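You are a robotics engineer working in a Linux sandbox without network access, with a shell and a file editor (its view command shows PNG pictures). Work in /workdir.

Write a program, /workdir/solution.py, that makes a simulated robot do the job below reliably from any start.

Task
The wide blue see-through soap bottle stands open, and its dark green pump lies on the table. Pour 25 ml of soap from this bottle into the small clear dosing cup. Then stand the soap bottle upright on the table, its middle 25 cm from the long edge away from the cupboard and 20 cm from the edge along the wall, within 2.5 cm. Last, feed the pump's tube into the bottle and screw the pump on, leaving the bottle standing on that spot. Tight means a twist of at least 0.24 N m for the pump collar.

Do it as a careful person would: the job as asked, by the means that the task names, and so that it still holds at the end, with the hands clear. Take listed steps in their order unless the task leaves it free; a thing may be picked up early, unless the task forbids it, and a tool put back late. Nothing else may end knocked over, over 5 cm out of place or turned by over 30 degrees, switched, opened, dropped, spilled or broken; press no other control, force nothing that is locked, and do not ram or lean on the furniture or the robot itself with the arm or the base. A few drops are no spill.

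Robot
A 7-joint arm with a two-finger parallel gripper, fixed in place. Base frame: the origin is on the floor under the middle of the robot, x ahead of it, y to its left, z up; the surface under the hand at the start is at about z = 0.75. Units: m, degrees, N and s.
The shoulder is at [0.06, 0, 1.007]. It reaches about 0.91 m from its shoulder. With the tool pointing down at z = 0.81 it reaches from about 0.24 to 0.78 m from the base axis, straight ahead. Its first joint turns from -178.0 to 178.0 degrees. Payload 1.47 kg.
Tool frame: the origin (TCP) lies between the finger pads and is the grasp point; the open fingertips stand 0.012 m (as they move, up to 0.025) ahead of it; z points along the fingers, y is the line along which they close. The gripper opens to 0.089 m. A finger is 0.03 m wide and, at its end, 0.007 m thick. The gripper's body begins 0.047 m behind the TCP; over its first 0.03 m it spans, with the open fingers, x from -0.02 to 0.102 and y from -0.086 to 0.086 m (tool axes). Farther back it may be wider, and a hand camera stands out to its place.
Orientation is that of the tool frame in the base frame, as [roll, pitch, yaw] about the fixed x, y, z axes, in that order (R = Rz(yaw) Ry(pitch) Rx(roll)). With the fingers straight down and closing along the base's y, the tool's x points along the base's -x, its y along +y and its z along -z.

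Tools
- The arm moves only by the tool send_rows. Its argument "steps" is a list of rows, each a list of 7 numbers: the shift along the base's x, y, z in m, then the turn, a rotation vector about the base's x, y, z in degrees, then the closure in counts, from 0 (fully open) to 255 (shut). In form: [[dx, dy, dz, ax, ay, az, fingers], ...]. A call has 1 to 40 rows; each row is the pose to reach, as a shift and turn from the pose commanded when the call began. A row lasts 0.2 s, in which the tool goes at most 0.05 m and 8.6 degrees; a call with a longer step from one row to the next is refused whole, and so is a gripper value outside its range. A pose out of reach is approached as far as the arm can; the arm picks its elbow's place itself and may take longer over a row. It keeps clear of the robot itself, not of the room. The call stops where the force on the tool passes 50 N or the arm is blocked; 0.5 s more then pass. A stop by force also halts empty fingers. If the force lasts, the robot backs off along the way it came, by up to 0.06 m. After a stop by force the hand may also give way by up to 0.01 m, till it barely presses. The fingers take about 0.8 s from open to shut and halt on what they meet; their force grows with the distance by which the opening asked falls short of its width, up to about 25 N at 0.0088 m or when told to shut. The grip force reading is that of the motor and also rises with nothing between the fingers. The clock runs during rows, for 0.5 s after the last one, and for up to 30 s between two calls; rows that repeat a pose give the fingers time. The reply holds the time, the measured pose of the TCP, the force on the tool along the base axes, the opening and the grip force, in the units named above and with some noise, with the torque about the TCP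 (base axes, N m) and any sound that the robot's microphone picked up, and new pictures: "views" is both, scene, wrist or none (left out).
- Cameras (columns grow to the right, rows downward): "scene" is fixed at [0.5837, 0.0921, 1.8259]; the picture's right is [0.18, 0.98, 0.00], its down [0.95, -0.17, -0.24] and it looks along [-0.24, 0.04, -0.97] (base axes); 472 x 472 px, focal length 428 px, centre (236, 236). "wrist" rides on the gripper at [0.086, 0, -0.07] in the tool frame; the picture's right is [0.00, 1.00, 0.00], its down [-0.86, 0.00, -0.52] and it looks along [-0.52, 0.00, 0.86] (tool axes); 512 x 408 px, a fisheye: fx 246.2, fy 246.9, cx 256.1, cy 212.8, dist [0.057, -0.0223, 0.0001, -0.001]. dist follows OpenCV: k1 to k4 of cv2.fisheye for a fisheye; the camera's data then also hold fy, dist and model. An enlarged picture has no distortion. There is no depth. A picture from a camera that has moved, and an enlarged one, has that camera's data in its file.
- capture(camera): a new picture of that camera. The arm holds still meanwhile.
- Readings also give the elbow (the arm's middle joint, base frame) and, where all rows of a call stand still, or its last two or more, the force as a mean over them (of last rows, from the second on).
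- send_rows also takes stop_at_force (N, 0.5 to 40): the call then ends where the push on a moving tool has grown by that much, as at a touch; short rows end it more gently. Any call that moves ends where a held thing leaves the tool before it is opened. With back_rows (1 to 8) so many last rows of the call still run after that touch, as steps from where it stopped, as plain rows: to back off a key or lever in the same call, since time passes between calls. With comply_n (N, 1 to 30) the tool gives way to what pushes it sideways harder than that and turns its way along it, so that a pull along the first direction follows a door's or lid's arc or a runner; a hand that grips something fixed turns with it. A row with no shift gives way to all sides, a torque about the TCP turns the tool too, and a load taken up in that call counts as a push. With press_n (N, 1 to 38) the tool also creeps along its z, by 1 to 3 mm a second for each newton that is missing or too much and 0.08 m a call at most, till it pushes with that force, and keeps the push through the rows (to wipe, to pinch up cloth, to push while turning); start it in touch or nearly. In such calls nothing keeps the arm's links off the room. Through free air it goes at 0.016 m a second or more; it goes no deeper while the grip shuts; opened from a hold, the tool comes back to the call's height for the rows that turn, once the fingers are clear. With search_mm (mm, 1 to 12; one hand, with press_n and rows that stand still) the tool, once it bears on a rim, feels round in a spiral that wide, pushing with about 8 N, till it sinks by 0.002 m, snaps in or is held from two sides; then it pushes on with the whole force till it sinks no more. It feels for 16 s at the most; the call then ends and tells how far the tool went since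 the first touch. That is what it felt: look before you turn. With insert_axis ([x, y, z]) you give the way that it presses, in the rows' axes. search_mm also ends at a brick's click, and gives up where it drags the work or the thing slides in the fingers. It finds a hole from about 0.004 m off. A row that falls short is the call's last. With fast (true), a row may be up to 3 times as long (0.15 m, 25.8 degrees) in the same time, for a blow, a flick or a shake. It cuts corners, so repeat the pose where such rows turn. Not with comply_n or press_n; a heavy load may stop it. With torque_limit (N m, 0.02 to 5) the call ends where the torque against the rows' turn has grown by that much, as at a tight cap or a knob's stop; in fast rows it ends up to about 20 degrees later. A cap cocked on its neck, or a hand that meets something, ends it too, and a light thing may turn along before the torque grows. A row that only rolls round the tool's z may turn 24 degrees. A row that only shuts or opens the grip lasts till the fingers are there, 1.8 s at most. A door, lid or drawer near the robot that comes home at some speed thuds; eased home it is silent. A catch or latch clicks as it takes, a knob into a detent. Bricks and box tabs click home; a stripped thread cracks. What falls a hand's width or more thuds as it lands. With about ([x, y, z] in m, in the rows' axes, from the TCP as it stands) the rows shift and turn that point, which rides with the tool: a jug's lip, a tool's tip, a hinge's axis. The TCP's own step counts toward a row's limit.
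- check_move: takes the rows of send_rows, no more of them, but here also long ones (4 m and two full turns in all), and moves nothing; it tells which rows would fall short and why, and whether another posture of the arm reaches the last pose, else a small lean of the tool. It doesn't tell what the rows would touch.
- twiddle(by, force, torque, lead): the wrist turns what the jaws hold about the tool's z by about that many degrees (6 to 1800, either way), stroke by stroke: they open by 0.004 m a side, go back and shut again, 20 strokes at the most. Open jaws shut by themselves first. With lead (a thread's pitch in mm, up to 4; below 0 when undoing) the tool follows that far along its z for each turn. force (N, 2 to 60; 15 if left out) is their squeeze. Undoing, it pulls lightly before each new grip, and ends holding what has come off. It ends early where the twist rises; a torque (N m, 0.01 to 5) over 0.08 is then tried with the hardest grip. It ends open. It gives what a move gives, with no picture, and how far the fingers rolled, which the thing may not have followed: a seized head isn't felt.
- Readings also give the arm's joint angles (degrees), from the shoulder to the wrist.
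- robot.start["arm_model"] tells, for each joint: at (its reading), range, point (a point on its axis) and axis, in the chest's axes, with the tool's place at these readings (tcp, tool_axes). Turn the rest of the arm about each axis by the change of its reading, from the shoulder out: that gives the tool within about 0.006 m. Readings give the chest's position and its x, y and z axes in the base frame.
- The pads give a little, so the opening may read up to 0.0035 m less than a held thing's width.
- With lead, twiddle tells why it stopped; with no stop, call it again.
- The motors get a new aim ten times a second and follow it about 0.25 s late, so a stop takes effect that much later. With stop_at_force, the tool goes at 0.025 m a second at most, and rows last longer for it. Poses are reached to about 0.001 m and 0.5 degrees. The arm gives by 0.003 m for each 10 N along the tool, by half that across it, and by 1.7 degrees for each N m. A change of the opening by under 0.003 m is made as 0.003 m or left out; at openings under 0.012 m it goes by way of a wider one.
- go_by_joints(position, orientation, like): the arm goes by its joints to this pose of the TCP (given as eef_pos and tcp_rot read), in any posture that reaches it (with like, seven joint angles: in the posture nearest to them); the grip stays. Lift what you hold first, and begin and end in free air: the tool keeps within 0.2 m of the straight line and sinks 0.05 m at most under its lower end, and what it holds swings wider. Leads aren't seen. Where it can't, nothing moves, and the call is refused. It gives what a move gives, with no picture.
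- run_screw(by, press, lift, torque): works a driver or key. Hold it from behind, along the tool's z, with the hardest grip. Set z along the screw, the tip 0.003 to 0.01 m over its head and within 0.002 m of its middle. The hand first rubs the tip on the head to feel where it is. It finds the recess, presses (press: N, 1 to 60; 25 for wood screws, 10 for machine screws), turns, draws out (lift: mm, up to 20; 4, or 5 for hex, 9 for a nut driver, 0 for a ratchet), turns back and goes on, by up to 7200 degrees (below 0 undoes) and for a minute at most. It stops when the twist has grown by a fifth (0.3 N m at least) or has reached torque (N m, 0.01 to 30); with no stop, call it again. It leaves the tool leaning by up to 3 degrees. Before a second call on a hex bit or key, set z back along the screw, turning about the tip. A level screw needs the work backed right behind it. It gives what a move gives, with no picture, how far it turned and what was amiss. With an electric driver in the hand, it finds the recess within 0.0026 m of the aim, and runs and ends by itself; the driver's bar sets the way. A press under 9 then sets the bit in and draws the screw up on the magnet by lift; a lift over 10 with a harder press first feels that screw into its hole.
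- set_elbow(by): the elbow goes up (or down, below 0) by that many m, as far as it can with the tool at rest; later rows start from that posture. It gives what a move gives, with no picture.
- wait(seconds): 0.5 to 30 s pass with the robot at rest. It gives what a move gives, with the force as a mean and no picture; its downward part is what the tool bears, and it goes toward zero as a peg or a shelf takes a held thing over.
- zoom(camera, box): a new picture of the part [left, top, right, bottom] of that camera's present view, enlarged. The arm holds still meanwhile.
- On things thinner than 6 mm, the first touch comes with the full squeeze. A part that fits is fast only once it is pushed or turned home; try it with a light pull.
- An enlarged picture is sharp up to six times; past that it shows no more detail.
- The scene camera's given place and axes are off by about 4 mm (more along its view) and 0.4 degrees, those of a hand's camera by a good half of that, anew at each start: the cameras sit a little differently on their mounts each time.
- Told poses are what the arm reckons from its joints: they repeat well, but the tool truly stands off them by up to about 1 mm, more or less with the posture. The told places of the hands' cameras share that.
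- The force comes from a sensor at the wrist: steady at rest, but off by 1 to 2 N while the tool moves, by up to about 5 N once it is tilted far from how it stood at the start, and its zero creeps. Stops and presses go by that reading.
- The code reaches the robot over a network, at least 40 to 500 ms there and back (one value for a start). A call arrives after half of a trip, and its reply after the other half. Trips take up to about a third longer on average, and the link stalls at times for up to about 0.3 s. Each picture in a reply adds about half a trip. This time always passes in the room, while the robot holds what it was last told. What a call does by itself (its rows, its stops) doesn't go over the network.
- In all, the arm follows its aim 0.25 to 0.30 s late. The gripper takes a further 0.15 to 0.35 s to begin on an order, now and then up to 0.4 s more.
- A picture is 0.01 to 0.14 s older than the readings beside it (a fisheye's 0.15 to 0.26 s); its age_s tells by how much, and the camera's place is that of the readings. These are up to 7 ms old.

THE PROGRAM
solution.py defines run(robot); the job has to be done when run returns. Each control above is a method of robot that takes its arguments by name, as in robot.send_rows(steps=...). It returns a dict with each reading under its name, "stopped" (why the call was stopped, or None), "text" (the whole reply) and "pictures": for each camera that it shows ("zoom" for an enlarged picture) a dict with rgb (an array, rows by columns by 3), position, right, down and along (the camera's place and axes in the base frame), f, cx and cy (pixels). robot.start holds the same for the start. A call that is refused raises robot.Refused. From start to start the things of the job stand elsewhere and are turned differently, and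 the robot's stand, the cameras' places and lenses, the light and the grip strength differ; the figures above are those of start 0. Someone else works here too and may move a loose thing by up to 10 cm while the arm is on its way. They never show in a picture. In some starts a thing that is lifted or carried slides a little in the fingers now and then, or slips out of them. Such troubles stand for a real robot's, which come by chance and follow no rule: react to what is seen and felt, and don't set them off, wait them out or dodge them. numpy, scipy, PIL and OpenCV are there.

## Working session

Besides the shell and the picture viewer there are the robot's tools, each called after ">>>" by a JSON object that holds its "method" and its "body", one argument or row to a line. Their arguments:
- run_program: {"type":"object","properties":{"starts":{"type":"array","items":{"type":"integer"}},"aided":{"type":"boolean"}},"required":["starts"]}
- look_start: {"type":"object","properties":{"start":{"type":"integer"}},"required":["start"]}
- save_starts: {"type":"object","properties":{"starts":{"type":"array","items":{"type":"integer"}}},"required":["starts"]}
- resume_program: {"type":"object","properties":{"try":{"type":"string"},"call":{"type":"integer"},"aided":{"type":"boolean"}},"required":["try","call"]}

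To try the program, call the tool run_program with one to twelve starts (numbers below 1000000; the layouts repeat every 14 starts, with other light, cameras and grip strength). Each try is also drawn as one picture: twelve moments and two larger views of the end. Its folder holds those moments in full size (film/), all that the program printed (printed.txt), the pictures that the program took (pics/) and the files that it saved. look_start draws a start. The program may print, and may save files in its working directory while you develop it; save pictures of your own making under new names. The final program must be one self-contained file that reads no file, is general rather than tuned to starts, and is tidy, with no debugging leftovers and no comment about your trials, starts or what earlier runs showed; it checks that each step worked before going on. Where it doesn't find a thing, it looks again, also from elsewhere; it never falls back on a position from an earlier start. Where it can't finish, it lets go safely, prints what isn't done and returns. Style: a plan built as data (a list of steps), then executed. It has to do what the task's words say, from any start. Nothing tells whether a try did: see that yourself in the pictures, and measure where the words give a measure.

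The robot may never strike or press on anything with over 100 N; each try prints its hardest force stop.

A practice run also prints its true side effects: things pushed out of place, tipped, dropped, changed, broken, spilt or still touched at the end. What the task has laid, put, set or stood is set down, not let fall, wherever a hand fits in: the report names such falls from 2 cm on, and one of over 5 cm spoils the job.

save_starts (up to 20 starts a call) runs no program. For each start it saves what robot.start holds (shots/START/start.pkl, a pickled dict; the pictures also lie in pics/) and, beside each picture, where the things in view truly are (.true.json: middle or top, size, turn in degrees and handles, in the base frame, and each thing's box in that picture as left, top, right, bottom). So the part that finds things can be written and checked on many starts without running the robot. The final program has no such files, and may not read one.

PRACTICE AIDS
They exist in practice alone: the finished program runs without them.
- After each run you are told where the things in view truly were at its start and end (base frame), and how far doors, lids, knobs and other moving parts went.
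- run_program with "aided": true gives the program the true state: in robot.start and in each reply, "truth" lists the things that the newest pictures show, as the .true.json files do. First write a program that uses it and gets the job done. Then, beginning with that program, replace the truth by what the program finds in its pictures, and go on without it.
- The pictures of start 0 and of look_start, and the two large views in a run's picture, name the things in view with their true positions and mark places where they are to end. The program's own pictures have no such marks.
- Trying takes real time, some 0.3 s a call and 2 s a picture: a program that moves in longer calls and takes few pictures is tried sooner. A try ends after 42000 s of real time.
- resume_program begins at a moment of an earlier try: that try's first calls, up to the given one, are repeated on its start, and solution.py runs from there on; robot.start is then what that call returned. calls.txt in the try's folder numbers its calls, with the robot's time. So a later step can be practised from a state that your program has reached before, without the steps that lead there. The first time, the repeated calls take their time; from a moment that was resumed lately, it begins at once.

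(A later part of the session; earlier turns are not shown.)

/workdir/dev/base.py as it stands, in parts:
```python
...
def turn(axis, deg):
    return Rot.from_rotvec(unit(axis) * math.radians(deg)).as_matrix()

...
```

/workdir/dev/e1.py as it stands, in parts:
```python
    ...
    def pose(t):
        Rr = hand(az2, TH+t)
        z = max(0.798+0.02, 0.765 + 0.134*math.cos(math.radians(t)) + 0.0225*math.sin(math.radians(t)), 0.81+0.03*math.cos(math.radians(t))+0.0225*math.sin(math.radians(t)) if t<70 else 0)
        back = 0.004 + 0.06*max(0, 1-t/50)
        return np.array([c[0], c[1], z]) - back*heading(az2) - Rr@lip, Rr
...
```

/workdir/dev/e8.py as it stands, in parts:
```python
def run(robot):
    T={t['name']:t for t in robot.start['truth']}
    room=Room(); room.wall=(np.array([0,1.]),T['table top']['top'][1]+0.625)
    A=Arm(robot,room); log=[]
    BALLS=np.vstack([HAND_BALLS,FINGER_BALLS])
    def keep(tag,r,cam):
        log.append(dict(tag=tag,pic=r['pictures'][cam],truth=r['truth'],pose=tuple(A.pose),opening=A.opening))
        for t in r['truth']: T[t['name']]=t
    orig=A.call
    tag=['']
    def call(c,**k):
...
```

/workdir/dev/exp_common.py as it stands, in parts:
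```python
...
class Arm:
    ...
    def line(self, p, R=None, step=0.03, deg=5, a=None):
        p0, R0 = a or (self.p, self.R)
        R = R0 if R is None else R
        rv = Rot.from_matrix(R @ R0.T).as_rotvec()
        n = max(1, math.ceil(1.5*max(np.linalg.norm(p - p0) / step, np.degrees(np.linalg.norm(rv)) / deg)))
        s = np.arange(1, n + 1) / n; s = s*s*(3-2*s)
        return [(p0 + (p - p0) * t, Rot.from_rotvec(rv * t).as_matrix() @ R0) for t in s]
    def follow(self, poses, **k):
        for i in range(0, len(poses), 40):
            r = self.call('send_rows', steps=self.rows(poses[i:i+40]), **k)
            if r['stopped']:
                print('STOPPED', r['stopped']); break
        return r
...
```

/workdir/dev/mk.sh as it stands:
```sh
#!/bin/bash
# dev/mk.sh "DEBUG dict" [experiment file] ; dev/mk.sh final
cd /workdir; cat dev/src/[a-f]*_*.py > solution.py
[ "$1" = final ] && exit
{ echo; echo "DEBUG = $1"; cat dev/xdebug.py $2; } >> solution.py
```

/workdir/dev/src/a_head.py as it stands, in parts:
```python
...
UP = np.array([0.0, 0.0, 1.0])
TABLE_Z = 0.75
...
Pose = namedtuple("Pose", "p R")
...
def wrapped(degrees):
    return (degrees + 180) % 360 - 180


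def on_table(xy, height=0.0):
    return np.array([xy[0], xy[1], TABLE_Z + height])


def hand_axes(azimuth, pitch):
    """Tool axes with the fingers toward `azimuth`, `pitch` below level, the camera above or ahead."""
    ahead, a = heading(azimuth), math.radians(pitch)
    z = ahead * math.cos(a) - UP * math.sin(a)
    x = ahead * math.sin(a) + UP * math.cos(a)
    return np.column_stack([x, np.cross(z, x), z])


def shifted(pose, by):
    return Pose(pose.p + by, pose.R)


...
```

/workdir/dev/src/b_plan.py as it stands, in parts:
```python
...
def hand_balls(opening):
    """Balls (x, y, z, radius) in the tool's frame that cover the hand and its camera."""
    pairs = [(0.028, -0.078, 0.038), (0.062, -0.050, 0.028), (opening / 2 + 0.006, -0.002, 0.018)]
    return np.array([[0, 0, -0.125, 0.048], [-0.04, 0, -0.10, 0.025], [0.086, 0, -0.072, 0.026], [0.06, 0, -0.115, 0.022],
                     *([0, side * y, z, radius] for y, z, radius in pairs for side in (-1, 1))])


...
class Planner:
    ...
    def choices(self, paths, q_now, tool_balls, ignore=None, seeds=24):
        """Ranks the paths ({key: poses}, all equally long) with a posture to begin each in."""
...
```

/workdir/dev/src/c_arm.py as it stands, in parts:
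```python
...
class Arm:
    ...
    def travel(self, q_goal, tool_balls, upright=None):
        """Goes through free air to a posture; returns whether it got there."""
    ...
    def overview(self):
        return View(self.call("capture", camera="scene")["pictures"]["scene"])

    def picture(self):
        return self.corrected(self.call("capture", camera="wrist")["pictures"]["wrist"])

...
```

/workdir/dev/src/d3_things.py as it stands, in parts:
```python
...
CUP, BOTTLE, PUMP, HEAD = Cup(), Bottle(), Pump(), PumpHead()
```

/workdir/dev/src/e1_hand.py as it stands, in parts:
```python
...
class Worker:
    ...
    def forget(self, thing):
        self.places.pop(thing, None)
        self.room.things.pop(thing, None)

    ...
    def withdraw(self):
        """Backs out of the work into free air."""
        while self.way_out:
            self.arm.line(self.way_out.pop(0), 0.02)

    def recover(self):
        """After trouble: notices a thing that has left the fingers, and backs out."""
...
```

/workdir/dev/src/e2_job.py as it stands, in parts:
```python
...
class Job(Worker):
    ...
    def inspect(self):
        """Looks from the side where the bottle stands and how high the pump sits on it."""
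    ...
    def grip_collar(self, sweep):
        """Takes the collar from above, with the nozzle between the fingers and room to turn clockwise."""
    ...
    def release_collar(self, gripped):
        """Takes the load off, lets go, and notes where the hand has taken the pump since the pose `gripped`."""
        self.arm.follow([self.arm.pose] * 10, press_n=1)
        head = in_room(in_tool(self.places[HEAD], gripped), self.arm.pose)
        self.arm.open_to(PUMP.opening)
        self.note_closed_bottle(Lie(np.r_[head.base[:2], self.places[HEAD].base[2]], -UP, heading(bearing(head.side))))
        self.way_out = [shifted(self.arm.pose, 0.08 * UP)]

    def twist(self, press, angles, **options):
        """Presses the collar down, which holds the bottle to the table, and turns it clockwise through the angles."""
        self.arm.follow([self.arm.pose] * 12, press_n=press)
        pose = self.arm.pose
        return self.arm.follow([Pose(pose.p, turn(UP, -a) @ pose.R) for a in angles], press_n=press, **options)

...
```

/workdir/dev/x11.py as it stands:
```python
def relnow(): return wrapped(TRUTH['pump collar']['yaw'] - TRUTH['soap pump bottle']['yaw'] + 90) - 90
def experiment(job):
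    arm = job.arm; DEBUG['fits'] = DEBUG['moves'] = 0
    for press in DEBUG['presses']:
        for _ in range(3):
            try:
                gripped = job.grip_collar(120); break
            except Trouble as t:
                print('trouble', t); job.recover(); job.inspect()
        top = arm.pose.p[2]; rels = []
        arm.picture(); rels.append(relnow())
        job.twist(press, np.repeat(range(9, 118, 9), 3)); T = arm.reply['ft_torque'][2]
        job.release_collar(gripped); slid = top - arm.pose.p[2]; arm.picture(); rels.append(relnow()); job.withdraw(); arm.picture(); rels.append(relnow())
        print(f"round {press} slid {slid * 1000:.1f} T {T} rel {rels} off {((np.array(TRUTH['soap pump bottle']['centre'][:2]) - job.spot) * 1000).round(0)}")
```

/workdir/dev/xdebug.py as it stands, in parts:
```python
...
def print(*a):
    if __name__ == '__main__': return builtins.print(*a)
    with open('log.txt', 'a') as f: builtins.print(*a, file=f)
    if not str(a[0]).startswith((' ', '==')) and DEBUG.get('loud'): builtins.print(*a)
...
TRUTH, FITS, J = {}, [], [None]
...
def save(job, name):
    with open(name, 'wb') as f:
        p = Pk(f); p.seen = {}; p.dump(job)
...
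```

```bash
cd /workdir; cat > dev/x12.py <<'EOF'
def relnow(): return wrapped(TRUTH['pump collar']['yaw'] - TRUTH['soap pump bottle']['yaw'] + 90) - 90
def fine(job):
    arm = job.arm; v = []; p0 = arm.pose; arm.picture()
    for i in range(16):
        arm.follow([Pose(p0.p, turn(UP, 0.69 * (i + 1) - 5.5) @ p0.R)] * 2); v.append(relnow())
    arm.follow([p0] * 2)
    return f"{np.mean(v):.2f} tilt {TRUTH['soap pump bottle']['tilt']}"
def grip(job, sweep):
    for _ in range(3):
        try: return job.grip_collar(sweep)
        except Trouble as t: print('trouble', t); job.shunned = [job.side]; job.recover(); job.inspect()
def sponge_test(job, targets):
    arm = job.arm
    arm.overview(); arm.picture(); sponge = np.array(TRUTH['table top']['top']) + [0.02, -0.175, 0]; grip(job, 0); h = arm.pose.p[2] - TABLE_Z
    arm.line(shifted(arm.pose, 0.1 * UP), 0.015)
    balls = np.vstack([hand_balls(0.03), [[0, 0, 0.06, 0.035], [0, 0, 0.115, 0.04]]]); job.forget(HEAD); job.forget(BOTTLE)
    at = on_table(sponge, 0.032 + h)
    paths = {a: [Pose(at + 0.03 * UP, hand_axes(a, 90)), Pose(at, hand_axes(a, 90)), Pose(at, hand_axes(a - 40, 90))] for a in range(-180, 180, 30)}
    for c in arm.planner.choices(paths, arm.q, hand_balls(0.03))[:8]:
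        if arm.travel(c.q, balls, (np.array([0, 0, -1.0]), 25)): break
    else: return print('no way')
    P = paths[c.key]; print('before', fine(job))
    for target in targets:
        arm.line(shifted(P[1], -0.015 * UP), 0.01, stop_at_force=5); z = arm.reply['ft_torque'][2]; peak = 0; press = 20
        arm.follow([arm.pose] * 12, press_n=press)
        for i in range(40):
            p = arm.pose; arm.follow([Pose(p.p, turn(UP, -(3 if peak < 0.17 else 1.5)) @ p.R)], press_n=press)
            T = arm.reply['ft_torque'][2] - z; peak = max(peak, T)
            if peak >= target or T < peak - 0.08: break
            if i >= 7 and i % 3 == 0: press = min(press + 2, 27); arm.follow([arm.pose] * 6, press_n=press)
        tilt = TRUTH['soap pump bottle']['tilt']; arm.follow([arm.pose] * 14, press_n=1); arm.line(shifted(arm.pose, 0.025 * UP)); arm.line(P[0])
        print(f"peak {peak:.2f} press {press} steps {i} tilt {tilt} ->", fine(job))
def experiment(job):
    arm = job.arm; DEBUG['fits'] = DEBUG['moves'] = 0
    for press, step, hold in DEBUG.get('patterns', ()):
        gripped = grip(job, 120); top = arm.pose.p[2]
        if press: job.twist(press, np.repeat(np.arange(1, 120 // step + 1) * step, hold)[:40])
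        arm.follow([arm.pose] * 10, press_n=1); slid = top - arm.pose.p[2]; f = fine(job)
        job.release_collar(gripped); job.withdraw()
        print(f"round {press} {step} {hold} slid {slid * 1000:.1f} rel {f}")
    if DEBUG.get('targets'): sponge_test(job, DEBUG['targets'])
EOF
dev/mk.sh "dict(resume='061_start103', targets=[0.22, 0.24, 0.26, 0.28, 0.31], loud=1)" dev/x12.py
```

```text
(no output)
```

>>> {"method": "resume_program", "body": {
  "try": "061_start103",
  "call": 271,
  "aided": true
}}

```text
start 103: the program crashed; ended at 553 s after 2 calls; force stops 0; side effects: none; picture: runs/063_start103/film.png
truly, at the start (base frame, m): soap pump bottle middle [0.665, 0.468, 0.817], turned -41.0 degrees; dosing cup middle [0.467, -0.096, 0.774], turned 68.0 degrees; table top top [0.7, -0.025, 0.75], turned 0.0 degrees
truly, at the end (base frame, m): soap pump bottle middle [0.486, 0.408, 0.817], turned -121.0 degrees; soap pump middle [0.49, 0.408, 0.913], slid to -0.0 (shut 0.0, open 0.011); pump swivel middle [0.486, 0.408, 0.893], turned to 0.1 degrees (shut 0.0, open 360.0); pump collar middle [0.486, 0.408, 0.825], turned 1.0 degrees; white spray button middle [0.835, 0.446, 0.859], slid to -0.0 (shut 0.0, open 0.005); spray hood middle [0.835, 0.446, 0.856], turned -25.0 degrees; spray top middle [0.835, 0.446, 0.803], turned -25.0 degrees; slim spray bottle middle [0.835, 0.446, 0.795], turned -25.0 degrees; blue spray button middle [0.896, 0.436, 0.874], slid to -0.0 (shut 0.0, open 0.005); spray top middle [0.896, 0.436, 0.811], turned 20.0 degrees; tall spray bottle middle [0.896, 0.436, 0.803], turned 20.0 degrees
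truly, parts that move: soap pump slides from 0 (shut) to 11 (open) mm: -0 at the start, -0 to -0 on the way, -0 at the end; pump swivel turns from 0 (shut) to 360 (open) degrees: 0.1 at the start, 0.1 to 0.1 on the way, 0.1 at the end; white spray button slides from 0 (shut) to 5 (open) mm: -0 at the start, -0 to -0 on the way, -0 at the end; blue spray button slides from 0 (shut) to 5 (open) mm: -0 at the start, -0 to -0 on the way, -0 at the end
Traceback (most recent call last):
  File "solution.py", line 1479, in run
    if 'experiment' in globals() and not DEBUG.get('stop') and not DEBUG.get('after'): return experiment(job)
                                                                                              ~~~~~~~~~~^^^^^
  File "solution.py", line 1585, in experiment
    if DEBUG.get('targets'): sponge_test(job, DEBUG['targets'])
                             ~~~~~~~~~~~^^^^^^^^^^^^^^^^^^^^^^^
  File "solution.py", line 1558, in sponge_test
    arm.overview(); arm.picture(); sponge = np.array(TRUTH['table top']['top']) + [0.02, -0.175, 0]; grip(job, 0); h = arm.pose.p[2] - TABLE_Z
                                                     ~~~~~^^^^^^^^^^^^^
KeyError: 'table top'
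```

```bash
cd /workdir; sed -i "s/arm.overview(); arm.picture(); sponge = np.array(TRUTH\['table top'\]\['top'\]) + \[0.02, -0.175, 0\]/sponge = job.spot + [0.231, -0.605]/" dev/x12.py; grep -n "sponge =" dev/x12.py; dev/mk.sh "dict(resume='061_start103', targets=[0.22, 0.24, 0.26, 0.28, 0.31], loud=1)" dev/x12.py
```

```text
14:    sponge = job.spot + [0.231, -0.605]; grip(job, 0); h = arm.pose.p[2] - TABLE_Z
```

>>> {"method": "resume_program", "body": {
  "try": "061_start103",
  "call": 271,
  "aided": true
}}

```text
start 103: the program ran to its end; ended at 911 s after 243 calls; force stops 0; side effects: soap bottle tipped; soap bottle/cap is still touched; picture: runs/064_start103/film.png
truly, at the start (base frame, m): soap pump bottle middle [0.665, 0.468, 0.817], turned -41.0 degrees; dosing cup middle [0.467, -0.096, 0.774], turned 68.0 degrees; table top top [0.7, -0.025, 0.75], turned 0.0 degrees
truly, at the end (base frame, m): soap pump bottle middle [0.658, -0.198, 0.944], turned -89.0 degrees; dosing cup middle [0.467, -0.096, 0.774], turned 68.0 degrees; table top top [0.7, -0.025, 0.75], turned 0.0 degrees; pump collar middle [0.666, -0.198, 0.944], turned 143.0 degrees; pump swivel middle [0.733, -0.198, 0.941], turned to 3.0 degrees (shut 0.0, open 360.0); soap pump middle [0.753, -0.197, 0.935], slid to -0.0 (shut 0.0, open 0.011); bottle cap middle [0.69, -0.335, 0.831], turned -95.0 degrees; sponge middle [0.719, -0.201, 0.766]; bottle cap middle [0.6, -0.33, 0.831], turned -85.0 degrees; medium travel bottle middle [0.69, -0.335, 0.793], turned -95.0 degrees; jar lid middle [0.568, -0.195, 0.779], turned 8.0 degrees; funnel middle [0.795, -0.32, 0.787], turned 110.0 degrees; medium travel bottle middle [0.6, -0.33, 0.793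], turned -85.0 degrees; mixing cup middle [0.785, -0.445, 0.8], turned 0.0 degrees; khaki cloth middle [0.997, -0.174, 0.764], its own corners [[0.858, -0.308, 0.753], [1.08, -0.386, 0.753], [1.149, -0.044, 0.753], [0.932, 0.038, 0.753]], 52% lying open; kitchen scale middle [0.64, -0.51, 0.759], turned -90.0 degrees
truly, parts that move: soap pump slides from 0 (shut) to 11 (open) mm: -0 at the start, -0 to -0 on the way, -0 at the end; pump swivel turns from 0 (shut) to 360 (open) degrees: 0.1 at the start, 0.1 to 3 on the way, 3 at the end; white spray button slides from 0 (shut) to 5 (open) mm: -0 at the start, -0 to -0 on the way, -0 at the end; blue spray button slides from 0 (shut) to 5 (open) mm: -0 at the start, -0 to -0 on the way, -0 at the end
before -237.75 tilt 0
peak 0.22 press 20 steps 5 tilt 1 -> -237.62 tilt 2
peak 0.24 press 20 steps 9 tilt 3 -> -237.81 tilt 4
peak 0.26 press 27 steps 31 tilt 13 -> -240.06 tilt 12
peak 0.17 press 24 steps 13 tilt 58 -> -251.12 tilt 55
peak 0.32 press 27 steps 21 tilt 93 -> -130.06 tilt 92
```

```bash
cd /workdir; dev/mk.sh "dict(resume='061_start103', patterns=[(0,9,3),(19,9,3),(21,9,3),(21,9,3),(21,5,2),(21,3,3),(21,15,3),(21,24,4),(21,24,2),(22,6,4),(22,15,3),(22,9,3)], loud=1)" dev/x12.py
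```

```text
(no output)
```

>>> {"method": "resume_program", "body": {
  "try": "061_start103",
  "call": 271,
  "aided": true
}}

```text
start 103: the program ran to its end; ended at 1224 s after 365 calls; force stops 0; side effects: none; picture: runs/065_start103/film.png
truly, at the start (base frame, m): soap pump bottle middle [0.665, 0.468, 0.817], turned -41.0 degrees; dosing cup middle [0.467, -0.096, 0.774], turned 68.0 degrees; table top top [0.7, -0.025, 0.75], turned 0.0 degrees
truly, at the end (base frame, m): soap pump bottle middle [0.481, 0.403, 0.817], turned -154.0 degrees; dosing cup middle [0.467, -0.096, 0.774], turned 68.0 degrees; table top top [0.7, -0.025, 0.75], turned 0.0 degrees; soap pump middle [0.485, 0.401, 0.913], slid to -0.0 (shut 0.0, open 0.011); pump swivel middle [0.481, 0.403, 0.893], turned to 0.1 degrees (shut 0.0, open 360.0); pump collar middle [0.481, 0.403, 0.825], turned -32.0 degrees; white spray button middle [0.835, 0.446, 0.859], slid to -0.0 (shut 0.0, open 0.005); spray hood middle [0.835, 0.446, 0.856], turned -25.0 degrees; spray top middle [0.835, 0.446, 0.803], turned -25.0 degrees; slim spray bottle middle [0.835, 0.446, 0.795], turned -25.0 degrees; blue spray button middle [0.896, 0.436, 0.874], slid to -0.0 (shut 0.0, open 0.005); spray top middle [0.896, 0.436, 0.811], turned 20.0 degrees
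truly, parts that move: soap pump slides from 0 (shut) to 11 (open) mm: -0 at the start, -0 to -0 on the way, -0 at the end; pump swivel turns from 0 (shut) to 360 (open) degrees: 0.1 at the start, 0.1 to 0.1 on the way, 0.1 at the end; white spray button slides from 0 (shut) to 5 (open) mm: -0 at the start, -0 to -0 on the way, -0 at the end; blue spray button slides from 0 (shut) to 5 (open) mm: -0 at the start, -0 to -0 on the way, -0 at the end
round 0 9 3 slid 0.0 rel -237.50 tilt 0
round 19 9 3 slid 2.9 rel -237.50 tilt 0
round 21 9 3 slid 3.5 rel -237.94 tilt 0
round 21 9 3 slid 3.9 rel -238.06 tilt 0
round 21 5 2 slid 2.4 rel -238.00 tilt 0
round 21 3 3 slid 0.6 rel -238.00 tilt 0
round 21 15 3 slid 4.9 rel -238.38 tilt 0
round 21 24 4 slid 3.7 rel -238.44 tilt 0
round 21 24 2 slid 1.4 rel -238.38 tilt 0
round 22 6 4 slid 1.7 rel -238.31 tilt 0
round 22 15 3 slid 5.4 rel -238.25 tilt 0
round 22 9 3 slid 4.2 rel -238.38 tilt 1
```

```bash
cd /workdir; dev/mk.sh final; for r in 029 030 031 032 034 035 036; do for f in runs/${r}_start*/log.txt runs/${r}_start*/printed.txt; do [ -s $f ] || continue; echo "## $f"; grep -v "fit \|^==" $f | sed 's/rot \[[^]]*\]//; s/: bottle.*rel/ rel/; s/pivot.*//' | tr -s ' ' | cut -c1-200 | tail -9; done; done 2>/dev/null | head -70; for r in 033 036; do sed -n '/^def experiment/,$p' runs/${r}_start2/solution.py | cut -c1-200; done
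```

```text
## runs/029_start2/log.txt
 spun rel -172.0 
 send_rows{'press_n': 38} t 268.6 p [0.5414, 0.4533, 0.9141] F [-3.4, -1.2, 36.9] T [-0.98, 0.35, 0.16] w 0.0188 28.4 
 spun rel -172.0 
 send_rows{'press_n': 38} t 270.4 p [0.5417, 0.4535, 0.9141] F [-1.2, 0.0, 36.4] T [-0.98, 0.38, 0.17] w 0.0188 27.2 
 spun rel -172.0 
 send_rows{'press_n': 38} t 272.1 p [0.5418, 0.4534, 0.914] F [-2.7, -0.7, 37.6] T [-0.95, 0.26, 0.17] w 0.0188 27.7 
 spun rel -172.0 
 send_rows{'press_n': 1} t 274.9 p [0.5383, 0.4499, 0.9145] F [0.77, 1.58, 8.43] T [-0.15, -0.19, 0.02] w 0.0188 27.9 
 end rel -172.0 
## runs/030_start2/log.txt
 spun rel -172.0 
 send_rows{'press_n': 38} t 267.9 p [0.5453, 0.4597, 0.8809] F [-0.3, -0.3, 2.9] T [-0.14, -0.11, -0.01] w 0.0545 18.4 stopped in row 5: the arm was blocked (hand on something outside); the commanded 
 spun rel -172.0 
 send_rows{'press_n': 38} t 269.7 p [0.5504, 0.468, 0.8777] F [-2.1, 0.3, 27.8] T [0.37, -0.32, 0.09] w 0.0584 16.5 
 spun rel -172.0 
 send_rows{'press_n': 38} t 271.1 p [0.552, 0.4701, 0.8799] F [-0.8, -0.2, 4.2] T [-0.2, 0.05, -0.01] w 0.0551 18.0 stopped in row 4: the held thing left the tool; the commanded pose is now the measur
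 spun rel -172.0 
 send_rows{'press_n': 1} t 273.9 p [0.5513, 0.4696, 0.8807] F [-0.94, 0.05, 2.05] T [-0.28, 0.11, -0.01] w 0.0548 18.4 
 end rel -172.0 
## runs/030_start2/printed.txt
 File "solution.py", line 1413, in over
 job.sight_head(); arm.move(path(lean)[0]); return path(lean)[1]
 ~~~~~~~~~~~~~~^^
 File "solution.py", line 1154, in sight_head
 mouth = self.confirm(BOTTLE, edges).base
 ~~~~~~~~~~~~^^^^^^^^^^^^^^^
 File "solution.py", line 891, in confirm
 raise Trouble(f"the {thing.name} is not where it was")
<run_path>.Trouble: the soap bottle is not where it was
## runs/031_start2/log.txt
 spun rel -175.0 
 send_rows{'press_n': 38} t 273.0 p [0.5454, 0.4536, 0.8846] F [-0.2, -1.6, 37.8] T [-0.48, 0.51, 0.22] w 0.0281 27.9 
 spun rel -175.0 
 send_rows{'press_n': 38} t 274.7 p [0.546, 0.4528, 0.8845] F [-0.7, -2.7, 38.2] T [-0.69, 0.51, 0.33] w 0.0281 28.0 
 spun rel -175.0 
 send_rows{'press_n': 38} t 276.5 p [0.5461, 0.4525, 0.8844] F [-0.5, -3.5, 38.5] T [-0.64, 0.55, 0.32] w 0.0281 28.0 
 spun rel -175.0 
 send_rows{'press_n': 1} t 279.2 p [0.5394, 0.4498, 0.8853] F [1.68, 0.86, 8.67] T [-0.01, -0.06, -0.03] w 0.0281 28.0 
 end rel -175.0 
## runs/032_start2/log.txt
 hard t 341.9 p [0.5446, 0.4526, 0.8851] F [0.0, -1.8, 30.7] T [-0.61, 0.3, 0.26] w 0.0277 27.8 
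 spun rel -175.0 
 hard t 343.7 p [0.5456, 0.4533, 0.8848] F [-0.8, -1.8, 37.4] T [-0.63, 0.32, 0.31] w 0.0277 27.7 
 spun rel -174.0 
 hard t 345.4 p [0.5466, 0.4529, 0.8849] F [0.4, -2.7, 38.7] T [-0.8, 0.37, 0.31] w 0.0277 27.5 
 spun rel -174.0 
 pressed rel -174.0 
 undo 0.0:-0.01 0.4:-0.07 0.4:-0.05 0.7:-0.09 0.8:-0.06 1.1:-0.05 1.4:-0.11 1.5:-0.08 2.0:-0.11 2.1:-0.08 2.4:-0.08 2.6:-0.11 2.7:-0.08 2.9:-0.09 3.1:-0.16 3.8:-0.13 3.8:-0.10 3.9:-0.09 4.1:-0.16 4.2:
 undo rel -175.0 
## runs/034_start2/log.txt
 end: rel -174.50 (turned 9.0) z 0.8905 w 0.0277 at [0.535, 0.444, 0.817]
## runs/035_start2/log.txt
 limits [-175. 175.]
 flick 2.1 t 261.7 p [0.5417, 0.4514, 0.8969] F [-1.3, -0.4, 15.2] T [-0.21, -0.13, 0.09] w 0.0271 28.3 
 18 25 2: rel -173.38 (turned 10.0) z 0.8972 w 0.0271 at [0.538, 0.45, 0.817]
 flick 2.1 t 293.3 p [0.5425, 0.4494, 0.8967] F [-0.5, 0.5, 16.1] T [-0.07, -0.06, 0.16] w 0.0271 28.0 
 18 25 2: rel -173.62 (turned 10.0) z 0.8967 w 0.0271 at [0.54, 0.449, 0.817]
## runs/035_start2/printed.txt
 ~~~~~^^^^^^^^^^^^^^^^^^^^
 File "solution.py", line 350, in call
 reply = getattr(self.robot, control)(**arguments)
 ~~~~~~~~~~~~^^
Refused: row 1 steps farther than a row can; nothing moved
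## runs/036_start2/log.txt
 mid t 311.7 p [0.5445, 0.4531, 0.8955] F [1.0, 0.4, 21.2] T [-0.17, -0.1, 0.21] w 0.0277 28.3 
def experiment(job):
    arm = job.arm; DEBUG['fits'] = DEBUG['moves'] = 0
    regrip(job, 0.004); fine(job, 'start')
    for i in range(3):
        arm.follow([arm.pose] * 8, press_n=18); spin(job, 18, 40, 10, torque_limit=0.09); fine(job, 'M1')
    regrip(job, 0.004)
    for i in range(3):
        arm.follow([arm.pose] * 12, press_n=18); spin(job, 18, 24, 24); say('M2'); fine(job, 'M2 18')
    regrip(job, 0.004)
    for i in range(3):
        arm.follow([arm.pose] * 12, press_n=24); spin(job, 24, 24, 24); say('M2'); fine(job, 'M2 24')
    regrip(job, 0.004)
    for i in range(3):
        arm.follow([arm.pose] * 12, press_n=30); spin(job, 30, 24, 24); say('M2'); fine(job, 'M2 30')
def experiment(job):
    arm = job.arm; DEBUG['fits'] = DEBUG['moves'] = 0
    V = dict(slow=np.arange(1, 41) * 3, mid=np.arange(1, 13) * 10, quick=np.arange(1, 6) * 24, stopgo=np.repeat(np.arange(1, 14) * 9, 3))
    for name, angles in V.items():
        regrip(job, 0.006, 150)
        arm.follow([arm.pose] * 12, press_n=22); rows(job, 22, angles); say(name); fine(job, name); loosen(job)
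```

```bash
cd /workdir; dev/mk.sh "dict(resume='061_start103', patterns=[(23,3,1),(25,3,1),(23,10,1),(25,10,1),(27,3,1),(27,10,1),(25,24,1),(23,24,2),(25,24,2),(28,24,1),(31,24,1)], loud=1)" dev/x12.py
```

```text
(no output)
```

>>> {"method": "resume_program", "body": {
  "try": "061_start103",
  "call": 271,
  "aided": true
}}

```text
start 103: the program ran to its end; ended at 1154 s after 338 calls; force stops 0; side effects: none; picture: runs/066_start103/film.png
truly, at the start (base frame, m): soap pump bottle middle [0.665, 0.468, 0.817], turned -41.0 degrees; dosing cup middle [0.467, -0.096, 0.774], turned 68.0 degrees; table top top [0.7, -0.025, 0.75], turned 0.0 degrees
truly, at the end (base frame, m): soap pump bottle middle [0.48, 0.408, 0.817], turned 32.0 degrees; dosing cup middle [0.467, -0.096, 0.774], turned 68.0 degrees; table top top [0.7, -0.025, 0.75], turned 0.0 degrees; soap pump middle [0.476, 0.41, 0.913], slid to -0.0 (shut 0.0, open 0.011); pump swivel middle [0.48, 0.408, 0.893], turned to 0.1 degrees (shut 0.0, open 360.0); pump collar middle [0.48, 0.408, 0.825], turned 152.0 degrees; white spray button middle [0.835, 0.446, 0.859], slid to -0.0 (shut 0.0, open 0.005); spray hood middle [0.835, 0.446, 0.856], turned -25.0 degrees; spray top middle [0.835, 0.446, 0.803], turned -25.0 degrees; slim spray bottle middle [0.835, 0.446, 0.795], turned -25.0 degrees; blue spray button middle [0.896, 0.436, 0.874], slid to -0.0 (shut 0.0, open 0.005); spray top middle [0.896, 0.436, 0.811], turned 20.0 degrees; tall spray bottle middle [0.896, 0.436, 0.803], turned 20.0 degrees
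truly, parts that move: soap pump slides from 0 (shut) to 11 (open) mm: -0 at the start, -0 to -0 on the way, -0 at the end; pump swivel turns from 0 (shut) to 360 (open) degrees: 0.1 at the start, 0.1 to 0.1 on the way, 0.1 at the end; white spray button slides from 0 (shut) to 5 (open) mm: -0 at the start, -0 to -0 on the way, -0 at the end; blue spray button slides from 0 (shut) to 5 (open) mm: -0 at the start, -0 to -0 on the way, -0 at the end
round 23 3 1 slid 4.5 rel -237.44 tilt 0
round 25 3 1 slid 7.2 rel -237.62 tilt 0
round 23 10 1 slid 3.6 rel -237.81 tilt 0
round 25 10 1 slid 10.3 rel -238.00 tilt 0
round 27 3 1 slid 5.4 rel -238.00 tilt 0
round 27 10 1 slid 11.9 rel -238.38 tilt 0
round 25 24 1 slid 6.8 rel -238.56 tilt 0
round 23 24 2 slid 6.7 rel -238.44 tilt 0
round 25 24 2 slid 8.4 rel -238.69 tilt 0
round 28 24 1 slid 12.9 rel -239.44 tilt 0
round 31 24 1 slid 13.0 rel -239.38 tilt 0
```

```bash
cd /workdir; grep "press_n" runs/030_start2/log.txt | sed 's/rot \[[^]]*\]//' | cut -c1-150 | tail -7 | head -4; cat > dev/x13.py <<'EOF'
exec(open('/workdir/dev/x12.py').read().split('def experiment')[0])
def spin(job, kind, a, b, n=5):
    arm = job.arm
    if kind == 'old': return job.twist(a, np.repeat(range(9, 118, 9), 3))
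    arm.follow([arm.pose] * 12, press_n=a); p = arm.pose
    if kind == 'press': return arm.follow([Pose(p.p, turn(UP, -24 * i + 0.01 * i) @ p.R) for i in range(1, n + 1)], press_n=b)
    if kind == 'sink': return arm.follow([Pose(p.p - b / 1000 * i / n * UP, turn(UP, -24 * i) @ p.R) for i in range(1, n + 1)], fast=True)
    if kind == 'early': return arm.follow([Pose(p.p - b / 1000 * min(i / 2, 1) * UP, turn(UP, -24 * i) @ p.R) for i in range(1, n + 1)], fast=True)
def experiment(job):
    arm = job.arm; DEBUG['fits'] = DEBUG['moves'] = 0
    for pattern in DEBUG['patterns']:
        gripped = grip(job, 30); arm.picture(); r0 = relnow()
        for press in (24, 27, 30):
            job.twist(press, [-20]); arm.picture()
            if relnow() > r0 + 5: break
        arm.follow([arm.pose] * 10, press_n=1); job.release_collar(gripped); job.withdraw()
        gripped = grip(job, 60); job.twist(18, range(10, 61, 10), torque_limit=0.09); job.release_collar(gripped); job.withdraw(); arm.picture()
        out = [f"base {relnow():.0f}"]
        for _ in range(DEBUG.get('rounds', 3)):
            gripped = grip(job, 120); top = arm.pose.p[2]
            st = spin(job, *pattern); r = arm.reply
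            arm.follow([arm.pose] * 12, press_n=1); slid = top - arm.pose.p[2]; f = fine(job).split()[0]
            job.release_collar(gripped); job.withdraw()
            out.append(f"{f} (sl {slid * 1000:.0f} F {r['force'][2]:.0f} w {r['grip_width'] * 1000:.0f}{' ' + st[:40] if st else ''})")
        print('round', pattern, ' '.join(out))
EOF
python3 - <<'EOF'
s=open('/workdir/dev/x13.py').read().split('\n',1)[1]
open('/workdir/dev/x13.py','w').write(open('/workdir/dev/x12.py').read().split('def experiment')[0]+s)
EOF
dev/mk.sh "dict(resume='061_start103', patterns=[('old',21,0),('press',20,30),('press',26,28),('sink',20,8),('early',20,6),('press',20,36)], loud=1)" dev/x13.py
```

```text
   send_rows{'press_n': 38} t 264.0 p [0.5419, 0.4525, 0.8826]  F [-3.72, -3.14, 24.89] T [0.27, -0.17, 0.05] w 0.0545 19.2 
   send_rows{'press_n': 38} t 265.7 p [0.5447, 0.4579, 0.88]  F [-2.3, 1.7, 34.4] T [0.74, -0.29, 0.09] w 0.0568 17.1 
   send_rows{'press_n': 38} t 267.9 p [0.5453, 0.4597, 0.8809]  F [-0.3, -0.3, 2.9] T [-0.14, -0.11, -0.01] w 0.0545 18.4 stopped in row 5: the arm wa
   send_rows{'press_n': 38} t 269.7 p [0.5504, 0.468, 0.8777]  F [-2.1, 0.3, 27.8] T [0.37, -0.32, 0.09] w 0.0584 16.5 
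```

>>> {"method": "resume_program", "body": {
  "try": "061_start103",
  "call": 271,
  "aided": true
}}

```text
start 103: the program ran to its end; ended at 1886 s after 747 calls; force stops 0; side effects: none; picture: runs/067_start103/film.png
truly, at the start (base frame, m): soap pump bottle middle [0.665, 0.468, 0.817], turned -41.0 degrees; dosing cup middle [0.467, -0.096, 0.774], turned 68.0 degrees; table top top [0.7, -0.025, 0.75], turned 0.0 degrees
truly, at the end (base frame, m): soap pump bottle middle [0.502, 0.404, 0.817], turned -168.0 degrees; dosing cup middle [0.467, -0.096, 0.774], turned 68.0 degrees; table top top [0.7, -0.025, 0.75], turned 0.0 degrees; soap pump middle [0.504, 0.401, 0.913], slid to -0.0 (shut 0.0, open 0.011); pump swivel middle [0.502, 0.404, 0.893], turned to 0.1 degrees (shut 0.0, open 360.0); pump collar middle [0.502, 0.404, 0.825], turned -49.0 degrees; white spray button middle [0.835, 0.446, 0.859], slid to -0.0 (shut 0.0, open 0.005); spray hood middle [0.835, 0.446, 0.856], turned -25.0 degrees; spray top middle [0.835, 0.446, 0.803], turned -25.0 degrees; slim spray bottle middle [0.835, 0.446, 0.795], turned -25.0 degrees; blue spray button middle [0.896, 0.436, 0.874], slid to -0.0 (shut 0.0, open 0.005); spray top middle [0.896, 0.436, 0.811], turned 20.0 degrees; tall spray bottle middle [0.896, 0.436, 0.803], turned 20.0 degrees
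truly, parts that move: soap pump slides from 0 (shut) to 11 (open) mm: -0 at the start, -0 to -0 on the way, -0 at the end; pump swivel turns from 0 (shut) to 360 (open) degrees: 0.1 at the start, 0.1 to 0.1 on the way, 0.1 at the end; white spray button slides from 0 (shut) to 5 (open) mm: -0 at the start, -0 to -0 on the way, -0 at the end; blue spray button slides from 0 (shut) to 5 (open) mm: -0 at the start, -0 to -0 on the way, -0 at the end
round ('old', 21, 0) base -237 -237.75 (sl 5 F 20 w 28) -237.88 (sl 4 F 21 w 28) -238.00 (sl 3 F 21 w 28)
round ('press', 20, 30) base -238 -238.50 (sl 11 F 20 w 28) -238.31 (sl 7 F 22 w 28) -238.31 (sl 13 F 25 w 28)
round ('press', 26, 28) base -238 -238.19 (sl 2 F 26 w 28) -238.19 (sl 5 F 27 w 28) -238.44 (sl 4 F 24 w 28)
round ('sink', 20, 8) base -238 -238.44 (sl 8 F 18 w 28) -238.25 (sl 2 F 26 w 28) -238.25 (sl 1 F 27 w 27)
round ('early', 20, 6) base -239 -238.25 (sl 9 F 16 w 28) -238.38 (sl 1 F 24 w 27) -238.38 (sl 8 F 16 w 28)
round ('press', 20, 36) base -238 -238.44 (sl 12 F 32 w 27) -239.94 (sl 13 F 31 w 28) -240.88 (sl 13 F 27 w 28)
```

```bash
cd /workdir; python3 - <<'EOF'
s=open('/workdir/dev/x13.py').read().split('def experiment')[0]
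s+='''def experiment(job):
    arm = job.arm; DEBUG['fits'] = DEBUG['moves'] = 0
    for pattern in DEBUG['patterns']:
        gripped = grip(job, 120); top = arm.pose.p[2]
        st = spin(job, *pattern) if pattern else None; r = arm.reply
        arm.follow([arm.pose] * 12, press_n=1); slid = top - arm.pose.p[2]; f = fine(job)
        job.release_collar(gripped); job.withdraw()
        print(f"round {pattern} {f} sl {slid * 1000:.0f} F {r['force'][2]:.0f} w {r['grip_width'] * 1000:.1f} {st[:60] if st else ''}")
'''
open('/workdir/dev/x14.py','w').write(s)
EOF
dev/mk.sh "dict(resume='061_start33', patterns=[()]+[('press',18,30)]*2+[('press',18,34)]*2+[('press',20,36)]*3+[('press',12,38)]*3, loud=1)" dev/x14.py
```

```text
(no output)
```

>>> {"method": "resume_program", "body": {
  "try": "061_start33",
  "call": 243,
  "aided": true
}}

```text
start 33: the program crashed; ended at 881 s after 307 calls; force stops 0; side effects: none; picture: runs/068_start33/film.png
truly, at the start (base frame, m): soap pump bottle middle [0.665, 0.468, 0.817], turned -41.0 degrees; dosing cup middle [0.467, -0.096, 0.774], turned 68.0 degrees; table top top [0.7, -0.025, 0.75], turned 0.0 degrees; pump collar middle [0.654, 0.239, 0.771], turned 0.0 degrees; soap pump middle [0.656, 0.151, 0.76], slid to -0.0 (shut 0.0, open 0.011)
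truly, at the end (base frame, m): soap pump bottle middle [0.475, 0.411, 0.817], turned -16.0 degrees; dosing cup middle [0.467, -0.096, 0.774], turned 68.0 degrees; table top top [0.7, -0.025, 0.75], turned 0.0 degrees; soap pump middle [0.472, 0.414, 0.913], slid to -0.0 (shut 0.0, open 0.011); pump swivel middle [0.475, 0.411, 0.893], turned to -0.0 degrees (shut 0.0, open 360.0); pump collar middle [0.475, 0.411, 0.825], turned 141.0 degrees; white spray button middle [0.835, 0.446, 0.859], slid to -0.0 (shut 0.0, open 0.005); spray top middle [0.835, 0.446, 0.803], turned -25.0 degrees; slim spray bottle middle [0.835, 0.446, 0.795], turned -25.0 degrees; tall spray bottle middle [0.896, 0.436, 0.803], turned 20.0 degrees
truly, parts that move: soap pump slides from 0 (shut) to 11 (open) mm: -0 at the start, -0 to -0 on the way, -0 at the end; white spray button slides from 0 (shut) to 5 (open) mm: -0 at the start, -0 to -0 on the way, -0 at the end; blue spray button slides from 0 (shut) to 5 (open) mm: -0 at the start, -0 to -0 on the way, -0 at the end; kitchen scale tare button slides from 0 (shut) to 2 (open) mm: -0 at the start, -0 to -0 on the way, -0 at the end; pump swivel turns from 0 (shut) to 360 (open) degrees: -0 at the start, -0 to -0 on the way, -0 at the end
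round () -198.19 tilt 0 sl 0 F 0 w 27.5 
round ('press', 18, 30) -198.38 tilt 1 sl 1 F 28 w 27.5 
round ('press', 18, 30) -199.06 tilt 0 sl 7 F 23 w 27.5 
round ('press', 18, 34) -200.75 tilt 0 sl 13 F 28 w 28.2 
round ('press', 18, 34) -201.62 tilt 0 sl 10 F 25 w 28.2 
round ('press', 20, 36) -201.75 tilt 0 sl 14 F 27 w 27.5 
round ('press', 20, 36) -202.50 tilt 0 sl 13 F 27 w 28.2 
round ('press', 20, 36) -202.75 tilt 0 sl 13 F 27 w 27.2 
round ('press', 12, 38) -203.12 tilt 0 sl 13 F 29 w 28.2 
trouble the pump's head is not where it was
trouble the pump's head is not where it was
trouble the pump's head is not where it was
Traceback (most recent call last):
  File "solution.py", line 1479, in run
    if 'experiment' in globals() and not DEBUG.get('stop') and not DEBUG.get('after'): return experiment(job)
                                                                                              ~~~~~~~~~~^^^^^
  File "solution.py", line 1588, in experiment
    st = spin(job, *pattern) if pattern else None; r = arm.reply
         ~~~~^^^^^^^^^^^^^^^
  File "solution.py", line 1581, in spin
    if kind == 'press': return arm.follow([Pose(p.p, turn(UP, -24 * i + 0.01 * i) @ p.R) for i in range(1, n + 1)], press_n=b)
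                               ~~~~~~~~~~^^^^^^^^^^^^^^^^^^^^^^^^^^^^^^^^^^^^^^^^^^^^^^^^^^^^^^^^^^^^^^^^^^^^^^^^^^^^^^^^^^^^^
  File "solution.py", line 364, in follow
    stopped = self.call("send_rows", steps=rows, **options)["stopped"]
              ~~~~~~~~~^^^^^^^^^^^^^^^^^^^^^^^^^^^^^^^^^^^^
  File "solution.py", line 1419, in call
    r = LAST[0] = _call(self, control, **k)
                  ~~~~~^^^^^^^^^^^^^^^^^^^^
  File "solution.py", line 353, in call
    reply = getattr(self.robot, control)(**arguments)
Refused: row 1 steps farther than a row can; nothing moved
```

```bash
cd /workdir; dev/mk.sh final; ls runs/068_start33/pics | grep zoom.png | tail -9; python3 - <<'EOF'
from PIL import Image
import glob
F=sorted(glob.glob('/workdir/runs/068_start33/pics/*zoom.png'))[-8:]
out=Image.new('RGB',(4*300,600))
for i,f in enumerate(F): out.paste(Image.open(f).resize((300,300)),((i%4)*300,(i//4)*300))
out.save('/workdir/dev/t.png')
EOF
cat $(ls runs/068_start33/pics/*zoom.json | tail -2 | head -1) | tr -d ' \n' | cut -c1-500; grep -c "pump's head is not" runs/0[456]*/log.txt runs/0[56]*/printed.txt | grep -v ':0'
```

```text
512_zoom.png
543_zoom.png
545_zoom.png
577_zoom.png
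582_zoom.png
588_zoom.png
593_zoom.png
598_zoom.png
603_zoom.png
{"position":[0.4239,0.4827,1.0471],"right":[0.812,0.5836,0.0007],"down":[0.4982,-0.6937,0.5202],"along":[0.3041,-0.422,-0.854],"f":847.6,"cx":262.1,"cy":222.9,"age_s":0.177}
runs/068_start33/log.txt:3
runs/061_start33/printed.txt:2
runs/068_start33/printed.txt:3
```

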